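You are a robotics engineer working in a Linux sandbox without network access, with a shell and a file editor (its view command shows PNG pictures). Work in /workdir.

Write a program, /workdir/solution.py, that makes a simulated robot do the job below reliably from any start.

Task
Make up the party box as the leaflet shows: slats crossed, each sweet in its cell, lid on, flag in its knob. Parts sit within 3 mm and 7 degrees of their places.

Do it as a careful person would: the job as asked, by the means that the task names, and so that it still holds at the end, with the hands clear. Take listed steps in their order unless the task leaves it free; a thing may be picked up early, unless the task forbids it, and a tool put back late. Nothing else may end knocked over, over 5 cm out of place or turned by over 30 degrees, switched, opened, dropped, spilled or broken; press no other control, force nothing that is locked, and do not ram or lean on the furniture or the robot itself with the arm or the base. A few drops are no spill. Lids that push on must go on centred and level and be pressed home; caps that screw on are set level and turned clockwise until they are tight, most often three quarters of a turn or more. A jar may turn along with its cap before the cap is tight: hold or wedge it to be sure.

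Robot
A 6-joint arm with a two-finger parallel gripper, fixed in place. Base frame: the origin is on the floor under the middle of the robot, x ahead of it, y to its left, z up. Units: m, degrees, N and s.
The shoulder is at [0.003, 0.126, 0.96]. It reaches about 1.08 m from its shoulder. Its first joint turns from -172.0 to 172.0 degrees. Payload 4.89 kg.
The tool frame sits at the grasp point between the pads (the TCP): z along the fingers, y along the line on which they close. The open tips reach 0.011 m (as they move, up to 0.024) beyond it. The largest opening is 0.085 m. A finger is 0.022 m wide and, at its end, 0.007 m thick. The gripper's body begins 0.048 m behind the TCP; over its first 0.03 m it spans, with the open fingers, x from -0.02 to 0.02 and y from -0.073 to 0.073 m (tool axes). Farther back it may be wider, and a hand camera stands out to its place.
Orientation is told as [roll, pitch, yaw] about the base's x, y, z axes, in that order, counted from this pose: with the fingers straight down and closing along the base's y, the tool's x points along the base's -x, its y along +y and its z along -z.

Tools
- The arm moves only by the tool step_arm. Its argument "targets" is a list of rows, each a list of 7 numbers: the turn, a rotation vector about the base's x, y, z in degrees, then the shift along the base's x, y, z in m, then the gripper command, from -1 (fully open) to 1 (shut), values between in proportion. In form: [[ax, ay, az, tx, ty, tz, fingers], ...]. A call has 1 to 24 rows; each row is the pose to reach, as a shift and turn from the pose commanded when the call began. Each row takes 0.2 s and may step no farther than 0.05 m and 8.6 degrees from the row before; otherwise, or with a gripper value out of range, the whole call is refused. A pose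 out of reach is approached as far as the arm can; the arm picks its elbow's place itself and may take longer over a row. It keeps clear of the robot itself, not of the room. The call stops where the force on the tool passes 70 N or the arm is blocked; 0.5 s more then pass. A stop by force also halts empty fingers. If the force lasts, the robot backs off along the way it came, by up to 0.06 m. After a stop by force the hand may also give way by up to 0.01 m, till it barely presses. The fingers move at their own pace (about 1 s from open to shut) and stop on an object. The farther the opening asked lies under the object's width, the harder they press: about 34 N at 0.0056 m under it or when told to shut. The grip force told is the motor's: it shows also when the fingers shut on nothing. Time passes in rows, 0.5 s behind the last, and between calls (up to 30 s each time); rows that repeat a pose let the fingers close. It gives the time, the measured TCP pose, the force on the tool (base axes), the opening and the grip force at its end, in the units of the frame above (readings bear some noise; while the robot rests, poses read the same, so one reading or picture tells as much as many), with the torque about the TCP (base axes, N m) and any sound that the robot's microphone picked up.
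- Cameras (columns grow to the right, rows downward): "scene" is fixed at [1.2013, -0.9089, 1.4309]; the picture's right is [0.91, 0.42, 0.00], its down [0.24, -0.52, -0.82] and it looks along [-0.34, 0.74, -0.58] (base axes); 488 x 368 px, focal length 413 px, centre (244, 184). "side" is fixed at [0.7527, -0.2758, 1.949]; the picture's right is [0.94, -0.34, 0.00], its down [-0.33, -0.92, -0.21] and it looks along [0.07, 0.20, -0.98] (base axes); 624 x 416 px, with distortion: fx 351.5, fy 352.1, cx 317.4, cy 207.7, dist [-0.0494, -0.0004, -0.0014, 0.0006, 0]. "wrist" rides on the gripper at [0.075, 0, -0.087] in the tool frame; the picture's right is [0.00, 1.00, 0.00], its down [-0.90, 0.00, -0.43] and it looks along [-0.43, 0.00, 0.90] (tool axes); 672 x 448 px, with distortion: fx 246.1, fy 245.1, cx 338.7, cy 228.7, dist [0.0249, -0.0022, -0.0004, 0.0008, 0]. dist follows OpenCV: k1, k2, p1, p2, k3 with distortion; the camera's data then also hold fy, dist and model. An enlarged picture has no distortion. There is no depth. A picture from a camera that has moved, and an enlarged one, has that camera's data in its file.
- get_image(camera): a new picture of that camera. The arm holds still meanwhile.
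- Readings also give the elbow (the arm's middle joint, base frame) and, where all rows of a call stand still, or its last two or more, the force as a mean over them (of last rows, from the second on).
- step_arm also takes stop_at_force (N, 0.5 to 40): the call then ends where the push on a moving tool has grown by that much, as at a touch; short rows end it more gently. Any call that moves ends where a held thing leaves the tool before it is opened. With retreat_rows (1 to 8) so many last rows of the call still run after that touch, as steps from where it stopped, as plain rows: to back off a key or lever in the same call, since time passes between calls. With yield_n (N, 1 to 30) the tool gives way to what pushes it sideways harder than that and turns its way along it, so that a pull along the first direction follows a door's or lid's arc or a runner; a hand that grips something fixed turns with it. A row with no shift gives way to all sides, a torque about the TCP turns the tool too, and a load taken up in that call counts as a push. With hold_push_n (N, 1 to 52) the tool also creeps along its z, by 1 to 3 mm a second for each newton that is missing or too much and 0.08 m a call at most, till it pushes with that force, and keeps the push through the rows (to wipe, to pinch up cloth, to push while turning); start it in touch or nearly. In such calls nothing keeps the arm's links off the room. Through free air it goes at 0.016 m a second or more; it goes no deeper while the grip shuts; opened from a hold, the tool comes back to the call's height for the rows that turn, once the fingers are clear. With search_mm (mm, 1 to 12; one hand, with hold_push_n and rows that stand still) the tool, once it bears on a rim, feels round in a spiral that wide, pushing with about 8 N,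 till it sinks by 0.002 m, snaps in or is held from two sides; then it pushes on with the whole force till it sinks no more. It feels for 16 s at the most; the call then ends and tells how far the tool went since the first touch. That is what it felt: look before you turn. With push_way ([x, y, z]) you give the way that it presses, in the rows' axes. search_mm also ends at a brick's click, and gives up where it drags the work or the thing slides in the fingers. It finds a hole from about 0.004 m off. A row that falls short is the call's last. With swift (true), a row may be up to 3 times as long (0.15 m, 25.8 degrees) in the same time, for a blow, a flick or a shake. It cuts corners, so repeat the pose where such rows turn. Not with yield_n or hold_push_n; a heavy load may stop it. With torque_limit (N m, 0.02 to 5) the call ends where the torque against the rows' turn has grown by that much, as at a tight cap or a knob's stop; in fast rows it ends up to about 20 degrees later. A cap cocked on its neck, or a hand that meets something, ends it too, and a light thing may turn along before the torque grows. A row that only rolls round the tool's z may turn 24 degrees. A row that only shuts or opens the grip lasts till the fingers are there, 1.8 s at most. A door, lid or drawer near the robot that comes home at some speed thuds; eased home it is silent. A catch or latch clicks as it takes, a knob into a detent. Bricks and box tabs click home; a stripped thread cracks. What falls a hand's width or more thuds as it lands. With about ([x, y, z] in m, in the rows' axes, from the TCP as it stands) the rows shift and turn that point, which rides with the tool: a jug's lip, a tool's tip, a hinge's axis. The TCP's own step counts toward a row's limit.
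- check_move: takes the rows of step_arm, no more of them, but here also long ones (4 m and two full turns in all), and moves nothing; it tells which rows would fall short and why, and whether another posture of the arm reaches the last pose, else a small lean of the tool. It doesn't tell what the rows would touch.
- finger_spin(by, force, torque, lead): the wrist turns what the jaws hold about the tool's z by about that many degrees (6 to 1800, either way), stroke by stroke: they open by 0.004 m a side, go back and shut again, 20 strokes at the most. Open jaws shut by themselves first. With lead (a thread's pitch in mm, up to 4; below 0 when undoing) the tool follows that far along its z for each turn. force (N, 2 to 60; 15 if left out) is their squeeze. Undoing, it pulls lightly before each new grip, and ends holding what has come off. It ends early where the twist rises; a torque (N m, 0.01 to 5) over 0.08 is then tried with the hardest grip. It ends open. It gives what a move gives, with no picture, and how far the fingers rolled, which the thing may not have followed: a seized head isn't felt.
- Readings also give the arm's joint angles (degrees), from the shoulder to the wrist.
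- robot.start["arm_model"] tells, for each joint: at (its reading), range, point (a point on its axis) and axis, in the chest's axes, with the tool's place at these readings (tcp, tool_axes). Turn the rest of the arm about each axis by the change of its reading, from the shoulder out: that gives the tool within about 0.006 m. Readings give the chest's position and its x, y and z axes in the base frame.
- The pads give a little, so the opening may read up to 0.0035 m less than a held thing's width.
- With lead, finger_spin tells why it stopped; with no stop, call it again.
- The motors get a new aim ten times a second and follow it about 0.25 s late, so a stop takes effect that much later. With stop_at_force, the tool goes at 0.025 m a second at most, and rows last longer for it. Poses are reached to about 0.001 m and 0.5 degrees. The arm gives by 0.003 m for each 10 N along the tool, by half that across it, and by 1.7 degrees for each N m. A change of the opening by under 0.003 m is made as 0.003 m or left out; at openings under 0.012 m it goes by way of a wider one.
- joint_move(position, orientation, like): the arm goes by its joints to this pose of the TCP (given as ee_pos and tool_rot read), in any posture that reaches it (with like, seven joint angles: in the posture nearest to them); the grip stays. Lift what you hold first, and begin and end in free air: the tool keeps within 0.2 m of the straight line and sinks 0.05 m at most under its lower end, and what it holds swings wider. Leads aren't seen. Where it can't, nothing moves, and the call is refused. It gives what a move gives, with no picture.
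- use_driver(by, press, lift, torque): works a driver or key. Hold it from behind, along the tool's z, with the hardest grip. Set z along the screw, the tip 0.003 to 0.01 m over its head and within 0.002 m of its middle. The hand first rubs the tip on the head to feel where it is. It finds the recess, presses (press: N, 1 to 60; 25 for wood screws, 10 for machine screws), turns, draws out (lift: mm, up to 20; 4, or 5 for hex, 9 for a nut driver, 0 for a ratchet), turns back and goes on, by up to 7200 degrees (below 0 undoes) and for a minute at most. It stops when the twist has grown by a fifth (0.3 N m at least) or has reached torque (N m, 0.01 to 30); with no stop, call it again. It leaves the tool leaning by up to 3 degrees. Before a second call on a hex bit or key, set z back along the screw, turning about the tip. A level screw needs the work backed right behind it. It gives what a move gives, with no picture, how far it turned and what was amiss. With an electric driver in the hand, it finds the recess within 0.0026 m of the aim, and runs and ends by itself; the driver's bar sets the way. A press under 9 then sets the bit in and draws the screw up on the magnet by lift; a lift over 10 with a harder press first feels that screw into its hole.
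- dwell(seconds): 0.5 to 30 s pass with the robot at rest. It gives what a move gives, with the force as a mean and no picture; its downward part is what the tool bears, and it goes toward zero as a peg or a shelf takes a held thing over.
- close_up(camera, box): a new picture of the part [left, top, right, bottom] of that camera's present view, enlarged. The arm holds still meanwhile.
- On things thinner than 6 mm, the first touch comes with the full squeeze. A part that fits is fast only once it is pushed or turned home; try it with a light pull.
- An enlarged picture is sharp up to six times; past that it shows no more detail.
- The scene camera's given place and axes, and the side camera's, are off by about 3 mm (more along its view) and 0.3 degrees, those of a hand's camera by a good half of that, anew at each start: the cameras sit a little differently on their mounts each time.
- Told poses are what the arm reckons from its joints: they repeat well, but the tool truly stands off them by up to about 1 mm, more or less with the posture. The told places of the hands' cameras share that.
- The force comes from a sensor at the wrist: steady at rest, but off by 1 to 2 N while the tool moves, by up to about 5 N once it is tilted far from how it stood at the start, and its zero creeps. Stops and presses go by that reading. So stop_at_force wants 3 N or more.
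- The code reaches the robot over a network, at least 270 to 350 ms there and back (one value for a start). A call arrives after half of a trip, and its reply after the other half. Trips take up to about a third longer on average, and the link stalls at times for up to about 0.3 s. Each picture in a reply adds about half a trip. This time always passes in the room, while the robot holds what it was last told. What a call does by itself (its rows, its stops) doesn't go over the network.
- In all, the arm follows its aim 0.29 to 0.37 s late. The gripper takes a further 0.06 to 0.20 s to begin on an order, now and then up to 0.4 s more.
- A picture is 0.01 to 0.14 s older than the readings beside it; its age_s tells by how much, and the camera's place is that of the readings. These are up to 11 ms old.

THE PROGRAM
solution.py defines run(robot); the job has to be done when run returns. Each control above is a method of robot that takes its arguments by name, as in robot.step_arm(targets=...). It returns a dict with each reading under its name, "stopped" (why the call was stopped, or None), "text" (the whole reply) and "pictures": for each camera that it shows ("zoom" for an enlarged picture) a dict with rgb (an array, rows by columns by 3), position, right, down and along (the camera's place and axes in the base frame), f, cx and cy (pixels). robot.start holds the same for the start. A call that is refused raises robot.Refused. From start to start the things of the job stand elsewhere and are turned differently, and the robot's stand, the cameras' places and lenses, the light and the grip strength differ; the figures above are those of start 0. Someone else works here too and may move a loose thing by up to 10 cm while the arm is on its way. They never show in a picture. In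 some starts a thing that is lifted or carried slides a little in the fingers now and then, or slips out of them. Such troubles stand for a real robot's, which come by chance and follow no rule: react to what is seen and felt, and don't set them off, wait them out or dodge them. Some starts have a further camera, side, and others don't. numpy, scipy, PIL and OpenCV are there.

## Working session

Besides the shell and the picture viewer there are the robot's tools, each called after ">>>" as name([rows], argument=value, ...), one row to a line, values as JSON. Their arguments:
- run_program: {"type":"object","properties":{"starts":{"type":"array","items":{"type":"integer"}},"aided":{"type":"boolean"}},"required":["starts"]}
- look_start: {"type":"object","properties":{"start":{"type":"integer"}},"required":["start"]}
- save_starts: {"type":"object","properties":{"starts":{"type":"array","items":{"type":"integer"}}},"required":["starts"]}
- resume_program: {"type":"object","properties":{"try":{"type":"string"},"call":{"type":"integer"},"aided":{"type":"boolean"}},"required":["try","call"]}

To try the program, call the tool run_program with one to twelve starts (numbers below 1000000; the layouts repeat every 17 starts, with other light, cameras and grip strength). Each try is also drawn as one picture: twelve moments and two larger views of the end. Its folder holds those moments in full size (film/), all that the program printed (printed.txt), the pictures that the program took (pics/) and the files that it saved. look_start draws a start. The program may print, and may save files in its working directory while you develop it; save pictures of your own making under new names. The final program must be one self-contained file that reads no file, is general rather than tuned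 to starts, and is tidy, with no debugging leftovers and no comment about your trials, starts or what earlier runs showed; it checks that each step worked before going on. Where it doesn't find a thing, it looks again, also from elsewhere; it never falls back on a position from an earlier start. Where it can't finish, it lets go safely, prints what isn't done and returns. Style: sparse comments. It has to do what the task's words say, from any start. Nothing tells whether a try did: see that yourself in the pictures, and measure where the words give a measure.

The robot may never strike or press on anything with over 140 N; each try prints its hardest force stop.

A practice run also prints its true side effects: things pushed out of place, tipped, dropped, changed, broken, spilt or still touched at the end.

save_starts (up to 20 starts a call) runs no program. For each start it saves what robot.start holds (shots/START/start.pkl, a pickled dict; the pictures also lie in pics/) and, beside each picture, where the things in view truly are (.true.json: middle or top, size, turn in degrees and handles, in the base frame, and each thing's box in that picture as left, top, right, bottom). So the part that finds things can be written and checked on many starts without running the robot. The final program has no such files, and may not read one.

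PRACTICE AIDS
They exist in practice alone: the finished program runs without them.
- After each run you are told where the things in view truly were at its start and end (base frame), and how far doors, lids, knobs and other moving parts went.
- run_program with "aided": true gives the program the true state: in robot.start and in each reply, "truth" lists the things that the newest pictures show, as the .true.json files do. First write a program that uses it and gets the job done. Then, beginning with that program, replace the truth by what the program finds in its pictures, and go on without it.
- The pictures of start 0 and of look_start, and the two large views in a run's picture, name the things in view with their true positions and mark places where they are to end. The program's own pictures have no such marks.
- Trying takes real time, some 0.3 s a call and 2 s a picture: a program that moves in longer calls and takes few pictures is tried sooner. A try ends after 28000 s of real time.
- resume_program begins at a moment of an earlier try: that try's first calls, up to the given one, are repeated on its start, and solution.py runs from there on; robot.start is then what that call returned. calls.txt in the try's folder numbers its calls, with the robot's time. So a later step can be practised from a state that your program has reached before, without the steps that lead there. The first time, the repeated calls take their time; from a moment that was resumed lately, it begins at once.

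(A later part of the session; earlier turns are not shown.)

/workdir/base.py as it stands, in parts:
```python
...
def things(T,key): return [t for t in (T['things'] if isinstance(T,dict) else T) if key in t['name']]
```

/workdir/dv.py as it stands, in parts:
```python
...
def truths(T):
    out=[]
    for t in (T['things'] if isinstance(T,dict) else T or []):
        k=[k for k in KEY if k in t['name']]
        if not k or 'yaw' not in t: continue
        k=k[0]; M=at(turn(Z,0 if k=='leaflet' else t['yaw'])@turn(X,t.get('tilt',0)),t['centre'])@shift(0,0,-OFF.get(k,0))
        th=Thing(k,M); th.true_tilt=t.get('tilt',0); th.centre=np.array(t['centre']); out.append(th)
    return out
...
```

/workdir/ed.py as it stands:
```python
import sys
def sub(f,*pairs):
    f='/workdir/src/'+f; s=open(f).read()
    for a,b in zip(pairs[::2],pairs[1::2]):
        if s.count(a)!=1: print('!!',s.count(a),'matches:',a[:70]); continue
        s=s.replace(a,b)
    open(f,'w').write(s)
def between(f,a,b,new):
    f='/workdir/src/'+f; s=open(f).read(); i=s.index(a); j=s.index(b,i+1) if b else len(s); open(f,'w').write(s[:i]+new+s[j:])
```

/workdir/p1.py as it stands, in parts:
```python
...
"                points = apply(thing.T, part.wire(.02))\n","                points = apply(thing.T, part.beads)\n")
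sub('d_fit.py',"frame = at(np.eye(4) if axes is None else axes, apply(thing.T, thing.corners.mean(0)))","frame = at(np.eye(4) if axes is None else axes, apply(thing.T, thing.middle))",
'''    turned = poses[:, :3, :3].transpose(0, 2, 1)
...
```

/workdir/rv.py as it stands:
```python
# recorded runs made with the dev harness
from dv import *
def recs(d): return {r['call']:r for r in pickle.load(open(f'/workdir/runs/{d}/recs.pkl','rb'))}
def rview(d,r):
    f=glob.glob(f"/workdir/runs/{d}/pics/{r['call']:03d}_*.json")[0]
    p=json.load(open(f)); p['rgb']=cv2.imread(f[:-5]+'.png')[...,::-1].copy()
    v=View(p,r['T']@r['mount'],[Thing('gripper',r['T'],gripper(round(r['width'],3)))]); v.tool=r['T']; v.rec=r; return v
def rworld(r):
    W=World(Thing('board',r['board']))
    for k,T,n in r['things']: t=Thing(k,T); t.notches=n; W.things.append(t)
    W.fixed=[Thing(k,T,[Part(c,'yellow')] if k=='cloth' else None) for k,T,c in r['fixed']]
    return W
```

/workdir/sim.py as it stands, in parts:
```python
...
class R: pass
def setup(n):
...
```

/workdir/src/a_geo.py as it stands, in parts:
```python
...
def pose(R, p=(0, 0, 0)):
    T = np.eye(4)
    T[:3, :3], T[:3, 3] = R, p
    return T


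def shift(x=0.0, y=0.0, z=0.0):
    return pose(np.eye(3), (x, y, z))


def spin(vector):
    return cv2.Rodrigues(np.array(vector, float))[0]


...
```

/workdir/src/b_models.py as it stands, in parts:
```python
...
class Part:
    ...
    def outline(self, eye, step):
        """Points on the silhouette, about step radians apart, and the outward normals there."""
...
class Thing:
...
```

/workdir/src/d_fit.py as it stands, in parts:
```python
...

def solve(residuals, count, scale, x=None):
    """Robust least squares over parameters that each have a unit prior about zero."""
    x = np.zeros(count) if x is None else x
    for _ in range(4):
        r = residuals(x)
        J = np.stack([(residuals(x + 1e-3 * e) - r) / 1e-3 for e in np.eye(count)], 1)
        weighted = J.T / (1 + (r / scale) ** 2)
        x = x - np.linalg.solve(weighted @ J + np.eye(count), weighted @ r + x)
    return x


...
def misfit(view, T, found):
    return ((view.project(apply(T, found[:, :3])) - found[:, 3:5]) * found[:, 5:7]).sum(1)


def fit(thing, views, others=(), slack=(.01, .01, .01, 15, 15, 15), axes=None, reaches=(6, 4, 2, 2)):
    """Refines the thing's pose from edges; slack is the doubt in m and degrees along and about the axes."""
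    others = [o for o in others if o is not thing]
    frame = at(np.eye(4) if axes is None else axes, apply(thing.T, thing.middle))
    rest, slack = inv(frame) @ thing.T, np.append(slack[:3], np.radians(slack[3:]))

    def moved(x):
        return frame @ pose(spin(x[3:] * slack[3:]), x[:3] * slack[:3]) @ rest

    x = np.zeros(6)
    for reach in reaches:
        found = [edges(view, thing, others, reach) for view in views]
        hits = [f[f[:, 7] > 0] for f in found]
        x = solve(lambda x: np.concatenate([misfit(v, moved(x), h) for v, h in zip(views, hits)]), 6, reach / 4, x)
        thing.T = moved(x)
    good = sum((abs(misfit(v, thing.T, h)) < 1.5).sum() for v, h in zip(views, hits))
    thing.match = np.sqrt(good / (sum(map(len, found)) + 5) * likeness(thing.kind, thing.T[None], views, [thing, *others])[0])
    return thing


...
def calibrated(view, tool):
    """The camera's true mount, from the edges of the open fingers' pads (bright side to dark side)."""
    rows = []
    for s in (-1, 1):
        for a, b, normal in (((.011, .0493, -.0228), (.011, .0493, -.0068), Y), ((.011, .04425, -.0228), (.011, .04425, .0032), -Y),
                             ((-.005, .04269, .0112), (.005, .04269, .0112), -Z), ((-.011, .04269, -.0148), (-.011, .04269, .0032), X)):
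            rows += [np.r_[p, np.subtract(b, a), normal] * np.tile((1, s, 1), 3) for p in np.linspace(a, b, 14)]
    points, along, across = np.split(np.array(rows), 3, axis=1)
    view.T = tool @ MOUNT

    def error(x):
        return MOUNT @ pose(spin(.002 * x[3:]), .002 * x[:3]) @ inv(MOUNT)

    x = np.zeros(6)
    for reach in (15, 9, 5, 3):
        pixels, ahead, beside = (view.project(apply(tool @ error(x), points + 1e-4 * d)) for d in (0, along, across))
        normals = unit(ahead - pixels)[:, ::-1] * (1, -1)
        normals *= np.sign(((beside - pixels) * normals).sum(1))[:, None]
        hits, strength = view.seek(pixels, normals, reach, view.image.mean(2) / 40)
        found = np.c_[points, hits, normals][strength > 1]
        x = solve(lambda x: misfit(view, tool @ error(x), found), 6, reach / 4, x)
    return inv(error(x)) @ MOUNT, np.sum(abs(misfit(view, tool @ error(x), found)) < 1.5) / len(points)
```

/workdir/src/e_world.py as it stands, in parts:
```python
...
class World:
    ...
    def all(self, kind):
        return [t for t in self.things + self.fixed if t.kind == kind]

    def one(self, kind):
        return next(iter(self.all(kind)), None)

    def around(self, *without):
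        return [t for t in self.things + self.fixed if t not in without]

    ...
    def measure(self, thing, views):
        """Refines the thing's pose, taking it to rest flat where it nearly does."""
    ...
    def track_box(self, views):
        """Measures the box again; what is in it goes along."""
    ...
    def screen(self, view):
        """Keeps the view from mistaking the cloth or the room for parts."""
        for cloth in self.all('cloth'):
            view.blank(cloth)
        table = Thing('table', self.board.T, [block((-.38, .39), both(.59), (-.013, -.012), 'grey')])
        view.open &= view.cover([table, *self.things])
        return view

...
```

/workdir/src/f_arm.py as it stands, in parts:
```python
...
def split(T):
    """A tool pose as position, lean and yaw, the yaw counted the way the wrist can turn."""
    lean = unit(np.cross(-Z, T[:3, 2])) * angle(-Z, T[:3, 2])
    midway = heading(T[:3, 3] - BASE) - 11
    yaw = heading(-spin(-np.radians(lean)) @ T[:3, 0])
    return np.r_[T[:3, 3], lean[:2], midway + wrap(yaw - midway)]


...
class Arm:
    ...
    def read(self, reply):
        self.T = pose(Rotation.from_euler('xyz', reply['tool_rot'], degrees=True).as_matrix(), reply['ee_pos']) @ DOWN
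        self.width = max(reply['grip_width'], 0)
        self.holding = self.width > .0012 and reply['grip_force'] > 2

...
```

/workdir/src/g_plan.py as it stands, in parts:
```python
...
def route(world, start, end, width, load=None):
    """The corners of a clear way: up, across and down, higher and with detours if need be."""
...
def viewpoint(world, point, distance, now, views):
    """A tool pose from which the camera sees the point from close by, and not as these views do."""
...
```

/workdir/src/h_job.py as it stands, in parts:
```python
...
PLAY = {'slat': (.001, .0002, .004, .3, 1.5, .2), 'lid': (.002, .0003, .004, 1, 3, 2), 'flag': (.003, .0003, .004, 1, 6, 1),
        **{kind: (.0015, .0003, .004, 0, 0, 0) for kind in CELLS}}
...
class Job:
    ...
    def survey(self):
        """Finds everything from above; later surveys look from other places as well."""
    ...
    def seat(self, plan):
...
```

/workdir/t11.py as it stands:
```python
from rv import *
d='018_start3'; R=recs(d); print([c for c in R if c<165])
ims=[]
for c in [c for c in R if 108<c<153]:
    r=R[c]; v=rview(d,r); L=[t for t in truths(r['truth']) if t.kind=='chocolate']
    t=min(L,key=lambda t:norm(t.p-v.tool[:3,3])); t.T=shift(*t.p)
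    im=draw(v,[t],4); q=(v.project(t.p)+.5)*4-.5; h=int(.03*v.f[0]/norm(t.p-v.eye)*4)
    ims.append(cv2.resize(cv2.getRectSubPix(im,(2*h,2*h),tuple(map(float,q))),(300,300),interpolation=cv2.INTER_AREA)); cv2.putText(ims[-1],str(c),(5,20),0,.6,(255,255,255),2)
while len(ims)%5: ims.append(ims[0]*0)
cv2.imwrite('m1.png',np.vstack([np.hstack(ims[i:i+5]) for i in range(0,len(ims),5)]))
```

```bash
cd /workdir && ls runs/018_start3/pics | grep json | head -70 | tr '\n' ' '; grep -n "image\|close" runs/018_start3/calls.txt | head -60 | awk '{printf "%s ", $1}' | sed 's/[0-9]*://g'; cat runs/018_start3/printed.txt | head -30; nproc
```

```text
000_scene.json 000_side.json 000_wrist.json 002_scene.json 004_wrist.json 007_wrist.json 010_wrist.json 013_wrist.json 017_wrist.json 020_wrist.json 021_zoom.json 023_wrist.json 026_wrist.json 028_wrist.json 031_wrist.json 034_wrist.json 037_wrist.json 040_wrist.json 048_wrist.json 057_wrist.json 059_wrist.json 062_wrist.json 064_wrist.json 067_wrist.json 074_wrist.json 082_wrist.json 085_wrist.json 087_wrist.json 090_wrist.json 092_wrist.json 099_wrist.json 107_wrist.json 110_wrist.json 112_wrist.json 114_wrist.json 117_wrist.json 123_wrist.json 131_wrist.json 134_wrist.json 136_wrist.json 139_wrist.json 142_wrist.json 144_wrist.json 147_wrist.json 153_wrist.json 160_wrist.json 162_wrist.json 165_wrist.json 167_wrist.json 169_wrist.json 176_wrist.json 182_wrist.json 185_wrist.json 187_wrist.json 189_wrist.json 192_wrist.json 200_wrist.json 202_wrist.json 204_wrist.json 207_wrist.json 210_wrist.json 213_wrist.json 215_wrist.json 218_wrist.json 220_wrist.json 223_wrist.json 230_wrist.json 232_wrist.json 234_wrist.json 236_wrist.json 2 4 6 8 10 13 15 16 18 20 22 24 26 28 30 36 43 45 47 49 51 57 64 66 68 70 72 78 85 87 89 91 93 99 106 108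 110 112 114 116 118 124 130 132 134 136 138 144 150 152 154 156 158 166 168 170 172 175 177 179 Starting over from what is there: the chocolate could not be gripped
Starting over from what is there: it slipped out of the fingers
Starting over from what is there: the slat does not go in
Starting over from what is there: the slat does not go in
Starting over from what is there: no way to move the slat
Starting over from what is there: no way to move the slat
Starting over from what is there: no way to move the slat
Starting over from what is there: no way to move the slat
Starting over from what is there: no way to move the slat
Starting over from what is there: it slipped out of the fingers
Starting over from what is there: no way to move the slat
Starting over from what is there: no way to move the slat
Starting over from what is there: it slipped out of the fingers
Starting over from what is there: it slipped out of the fingers
Not done: slat, slat, chocolate, chocolate, chocolate, coconut, coconut, strawberry, fudge, fudge, lid, flag
2
```

```bash
cd /workdir && python - <<'EOF'
s=open('rv.py').read()
s=s.replace('''    f=glob.glob(f"/workdir/runs/{d}/pics/{r['call']:03d}_*.json")[0]
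''','''    calls=[int(l.split()[0]) for l in open(f'/workdir/runs/{d}/calls.txt') if 'get_image' in l or 'close_up' in l]
    fs=sorted(glob.glob(f"/workdir/runs/{d}/pics/*.json"),key=lambda f:int(f.split('/')[-1].split('_')[0])); fs=[f for f in fs if '/000_' not in f]
    f=fs[len(fs)-len(calls)+calls.index(r['call'])]
''')
open('rv.py','w').write(s)
EOF
OMP_NUM_THREADS=1 python t11.py
```

```text
[4, 6, 8, 10, 13, 15, 16, 18, 20, 22, 24, 26, 28, 30, 36, 43, 45, 47, 49, 51, 57, 64, 66, 68, 70, 72, 78, 85, 87, 89, 91, 93, 99, 106, 108, 110, 112, 114, 116, 118, 124, 130, 132, 134, 136, 138, 144, 150, 152, 154, 156, 158]
```

View /workdir/m1.png

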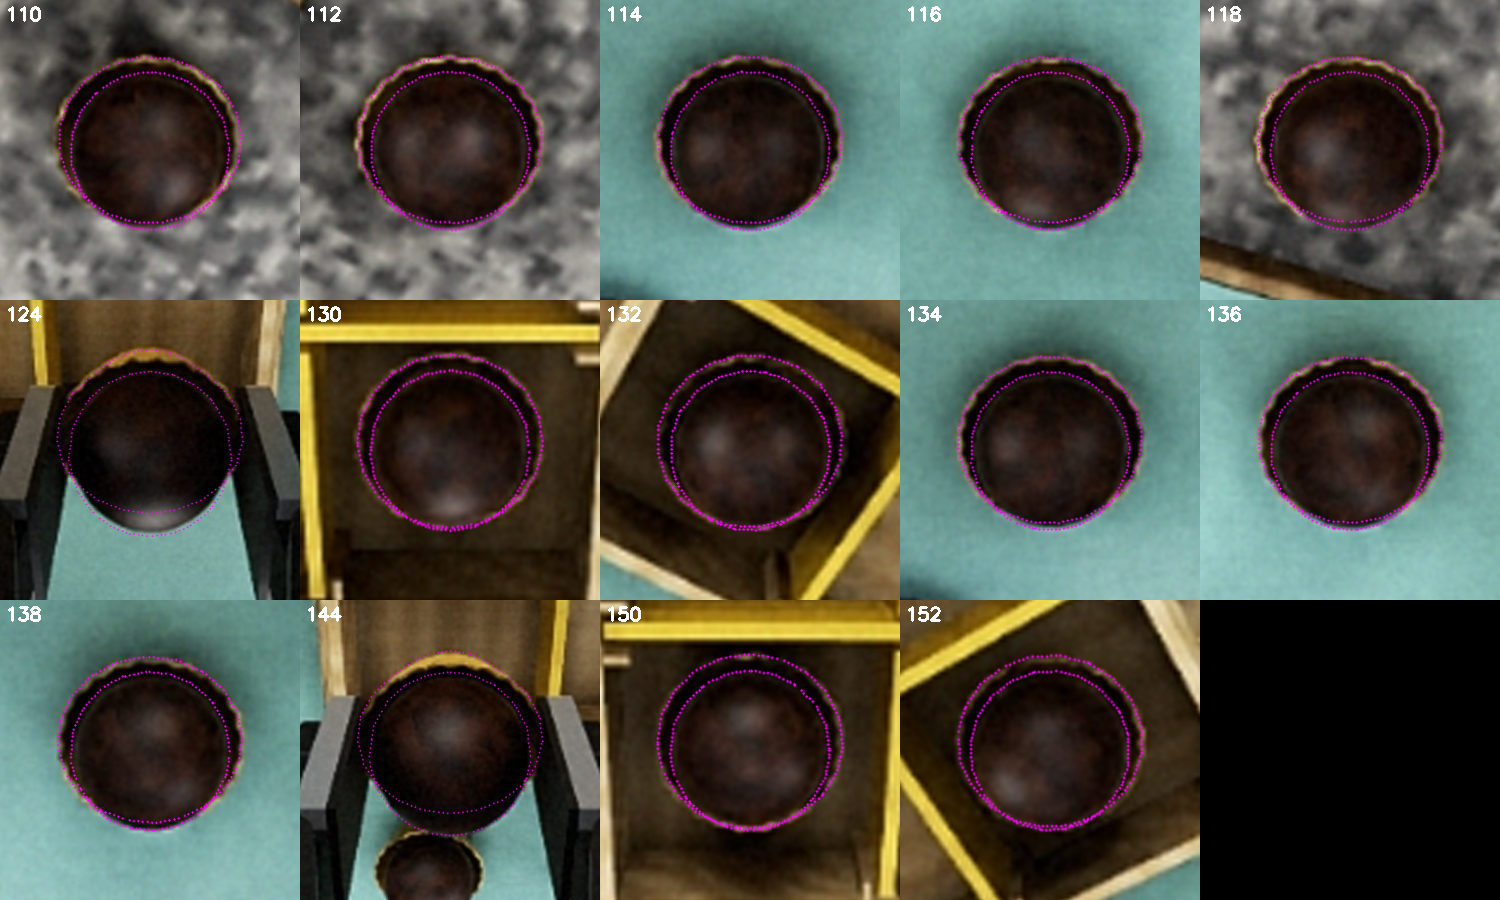

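```bash
cd /workdir && cat > t12.py <<'EOF'
from rv import *
import cProfile,pstats
from sim import setup
d='018_start3'; R=recs(d)
def T(name,f):
    a,b=time.time(),time.process_time(); r=f(); print(name,'real %.2f cpu %.2f'%(time.time()-a,time.process_time()-b)); return r
T('palette',palette)
vs=T('views',lambda:[rview(d,R[c]) for c in (4,6,8,10,13)])
W=World(Thing('board',R[4]['board'])); T('survey',lambda:W.survey(vs))
J,W,A,B=setup(3); p=T('plan slat',J.next_plan)
T('route',lambda:route(W,A.aim,p.grasp.tool@shift(0,0,-.05),.02))
T('viewpoint',lambda:viewpoint(W,p.thing.p,.1,A.aim,[]))
for k,t in enumerate(W.all('slat')): t.T=W.seat(k)
p=T('plan choc',J.next_plan)
W=rworld(R[116]); vs=[W.screen(rview(d,R[c])) for c in (114,116)]; t=min(W.all('chocolate'),key=lambda t:norm(t.p-vs[0].tool[:3,3]))
T('view',lambda:W.screen(rview(d,R[114])))
T('measure choc',lambda:W.measure(t,vs))
W=rworld(R[132]); vs=[W.screen(rview(d,R[c])) for c in (130,132)]; T('track',lambda:W.track_box(vs))
EOF
python t12.py; echo; OMP_NUM_THREADS=1 python t12.py; python -c "import threadpoolctl" ; python -c "import numpy; numpy.show_config()" | grep -i -A3 '"blas"'; env | grep -i thread
```

```text
palette real 0.71 cpu 0.71
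views real 0.12 cpu 0.11
survey real 21.69 cpu 22.35
plan slat real 1.86 cpu 1.85
route real 0.03 cpu 0.03
viewpoint real 0.04 cpu 0.04
plan choc real 9.11 cpu 9.05
view real 0.03 cpu 0.03
measure choc real 0.15 cpu 0.15
track real 0.18 cpu 0.18

palette real 0.73 cpu 0.73
views real 0.09 cpu 0.09
survey real 22.35 cpu 22.13
plan slat real 2.02 cpu 2.00
route real 0.03 cpu 0.03
viewpoint real 0.04 cpu 0.04
plan choc real 9.35 cpu 9.26
view real 0.03 cpu 0.03
measure choc real 0.15 cpu 0.15
track real 0.19 cpu 0.19
    "blas": {
      "name": "scipy-openblas",
      "found": true,
      "version": "0.3.30",Traceback (most recent call last):
  File "<string>", line 1, in <module>
    import threadpoolctl
ModuleNotFoundError: No module named 'threadpoolctl'
numpy/__config__.py:155: UserWarning: Install `pyyaml` for better output
  warnings.warn("Install `pyyaml` for better output", stacklevel=1)
```

```bash
cd /workdir && cp -r src src_018 && python - <<'EOF'
from ed import *
sub('d_fit.py',
'''        return frame @ pose(spin(x[3:] * slack[3:]), x[:3] * slack[:3]) @ rest

    x = np.zeros(6)
''','''        return frame @ pose(spin(x[3:6] * slack[3:]), x[:3] * slack[:3]) @ rest

    def residuals(x):
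        """The last parameter lets blur swell or shrink the outline."""
        return np.concatenate([misfit(v, moved(x), h) for v, h in zip(views, hits)]) + BLUR * x[6]

    x = np.zeros(7)
''',
'''        x = solve(lambda x: np.concatenate([misfit(v, moved(x), h) for v, h in zip(views, hits)]), 6, reach / 4, x)
''','''        x = solve(residuals, x, reach / 4)
''',
'''    good = sum((abs(misfit(v, thing.T, h)) < 1.5).sum() for v, h in zip(views, hits))
''','''    good = np.sum(abs(residuals(x)) < 1.5)
''',
'''def solve(residuals, count, scale, x=None):
    """Robust least squares over parameters that each have a unit prior about zero."""
    x = np.zeros(count) if x is None else x
''','''BLUR = .2


def solve(residuals, x, scale):
    """Robust least squares over parameters that each have a unit prior about zero."""
    count = len(x)
''',
'''x = solve(lambda x: misfit(view, tool @ error(x), found), 6, reach / 4, x)''','''x = solve(lambda x: misfit(view, tool @ error(x), found), x, reach / 4)''')
EOF
cat > t13.py <<'EOF'
from rv import *
import __main__, dv
d='018_start3'; R=recs(d)
def e(t,r):
    L=[o for o in truths(r['truth']) if o.kind==t.kind]; o=min(L,key=lambda o:norm(o.p-t.p)); return ((t.p-o.p)*1000).round(1), round(t.match,2)
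for blur in (0,.1,.2,.5):
    dv.BLUR=blur; print('blur',blur)
    out=[]
    for c in (36,57,78,99):
        r=R[c]; W=rworld(r); v=W.screen(rview(d,r)); t=W.things[r['load']]; t.T=r['T']@r['grip']
        fit(t,[v],W.around(),PLAY['slat'],r['T']); out.append((e(t,r),e(fit(W.one('box'),[v],W.around(),(.01,.01,.0005,0,0,5)),r)[0]))
    print(' hand',*out)
    for kind,pairs in (('slat',((26,28),(47,49),(68,70),(89,91))),('chocolate',((110,112),(114,116),(134,136),(130,132),(150,152),(154,156))),('box',((18,20),(43,45),(85,87),(130,132)))):
        out=[]
        for a,b in pairs:
            r=R[b]; W=rworld(r); vs=[W.screen(rview(d,R[c])) for c in (a,b)]; t=min(W.all(kind),key=lambda t:norm(t.p-r['T'][:3,3]-.1*r['T'][:3,2]))
            if kind=='box': fit(t,vs,W.things,(.005,.005,.005,0,0,3),reaches=(12,6,4,2,2))
            else: W.measure(t,vs)
            out+=e(t,r)
        print(' ',kind,*out)
EOF
OMP_NUM_THREADS=1 python t13.py | sed 's/array//g;s/np.float64//g'
```

```text
blur 0
 hand ((([0.3, 0.8, 1.7]), (0.71)), ([0.3, 0.3, 0.5])) ((([0.1, 0.1, 1.4]), (0.68)), ([0.2, 0.2, 0.4])) ((([-0.1, -0.1,  4.9]), (0.56)), ([ 0.3, -0.4,  0.5])) ((([ 0.7, -0.4,  5.3]), (0.59)), ([0.9, 0.2, 0.7]))
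  slat [-0.2 -0.3  1.1] 0.85 [ 0.1 -0.2  0.7] 0.85 [0.3 0.1 1.2] 0.87 [-0.3 -0.1  0.6] 0.84
  chocolate [ 0.6  0.6 -0.7] 0.81 [ 0.4 -0.4 -0.3] 0.83 [-0.2  0.3 -0.1] 0.86 [-0.1 -0.4 -1.3] 0.74 [ 0.3 -0.8 -0.5] 0.69 [ 0.8  0.1 -0.5] 0.67
  box [ 0.3 -0.3  0.8] 0.87 [ 0.3 -0.1  0.6] 0.86 [0.6 0.7 0.7] 0.81 [-0.2  0.3  0.4] 0.84
blur 0.1
 hand ((([0.2, 0.8, 1.1]), (0.71)), ([0.3, 0.3, 0.5])) ((([0.1, 0.2, 0.7]), (0.66)), ([0.2, 0.2, 0.4])) ((([-0.4, -0.1,  1.6]), (0.59)), ([ 0.3, -0.4,  0.4])) ((([ 0.3, -0.4,  2. ]), (0.6)), ([0.9, 0.2, 0.7]))
  slat [-0.2 -0.3  1. ] 0.85 [ 0.1 -0.2  0.7] 0.85 [0.3 0.1 1.2] 0.87 [-0.3 -0.1  0.6] 0.84
  chocolate [ 0.6  0.6 -0.5] 0.83 [ 0.4 -0.3 -0.1] 0.84 [-0.2  0.3  0.2] 0.86 [-0.1 -0.4 -1.1] 0.75 [ 0.3 -0.7 -0.6] 0.71 [ 0.8  0.1 -0.4] 0.73
  box [ 0.3 -0.3  0.8] 0.87 [ 0.3 -0.1  0.8] 0.86 [0.6 0.7 0.9] 0.81 [-0.2  0.2  0.5] 0.84
blur 0.2
 hand ((([0.2, 0.8, 0.6]), (0.71)), ([0.3, 0.3, 0.5])) ((([0.1, 0.2, 0.1]), (0.65)), ([0.2, 0.2, 0.3])) ((([-0.4, -0.1,  0.5]), (0.61)), ([ 0.3, -0.4,  0.4])) ((([ 0.3, -0.3,  1.1]), (0.6)), ([0.9, 0.2, 0.6]))
  slat [-0.2 -0.3  1. ] 0.85 [ 0.1 -0.2  0.7] 0.85 [0.3 0.1 1.2] 0.87 [-0.3 -0.1  0.6] 0.84
  chocolate [ 0.5  0.5 -0.1] 0.84 [ 0.3 -0.2  0.3] 0.85 [-0.2  0.2  0.4] 0.86 [-0.1 -0.2 -0.6] 0.79 [ 0.5 -0.3 -0.5] 0.79 [ 0.5 -0.   0. ] 0.76
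  box [ 0.3 -0.3  0.9] 0.88 [ 0.3 -0.1  1.2] 0.85 [0.5 0.7 1.2] 0.81 [-0.1  0.2  0.7] 0.84
blur 0.5
 hand ((([0.2, 0.8, 0.3]), (0.71)), ([0.3, 0.3, 0.4])) ((([ 0.1,  0.1, -0.2]), (0.67)), ([0.2, 0.2, 0.3])) ((([-0.3, -0.1, -0.1]), (0.61)), ([ 0.3, -0.4,  0.4])) ((([ 0.3, -0.3,  0.5]), (0.65)), ([0.9, 0.2, 0.5]))
  slat [-0.2 -0.3  1. ] 0.85 [ 0.1 -0.2  0.7] 0.85 [0.3 0.1 1.2] 0.87 [-0.3 -0.1  0.6] 0.83
  chocolate [0.4 0.4 0.2] 0.83 [ 0.2 -0.1  0.5] 0.84 [-0.2  0.1  0.6] 0.85 [-0.1  0.2  0.1] 0.8 [ 0.4 -0.1 -0.1] 0.77 [ 0.3 -0.   0.6] 0.76
  box [ 0.3 -0.3  1.1] 0.87 [ 0.2 -0.1  1.7] 0.85 [0.5 0.8 1.7] 0.79 [-0.1  0.1  1. ] 0.84
```

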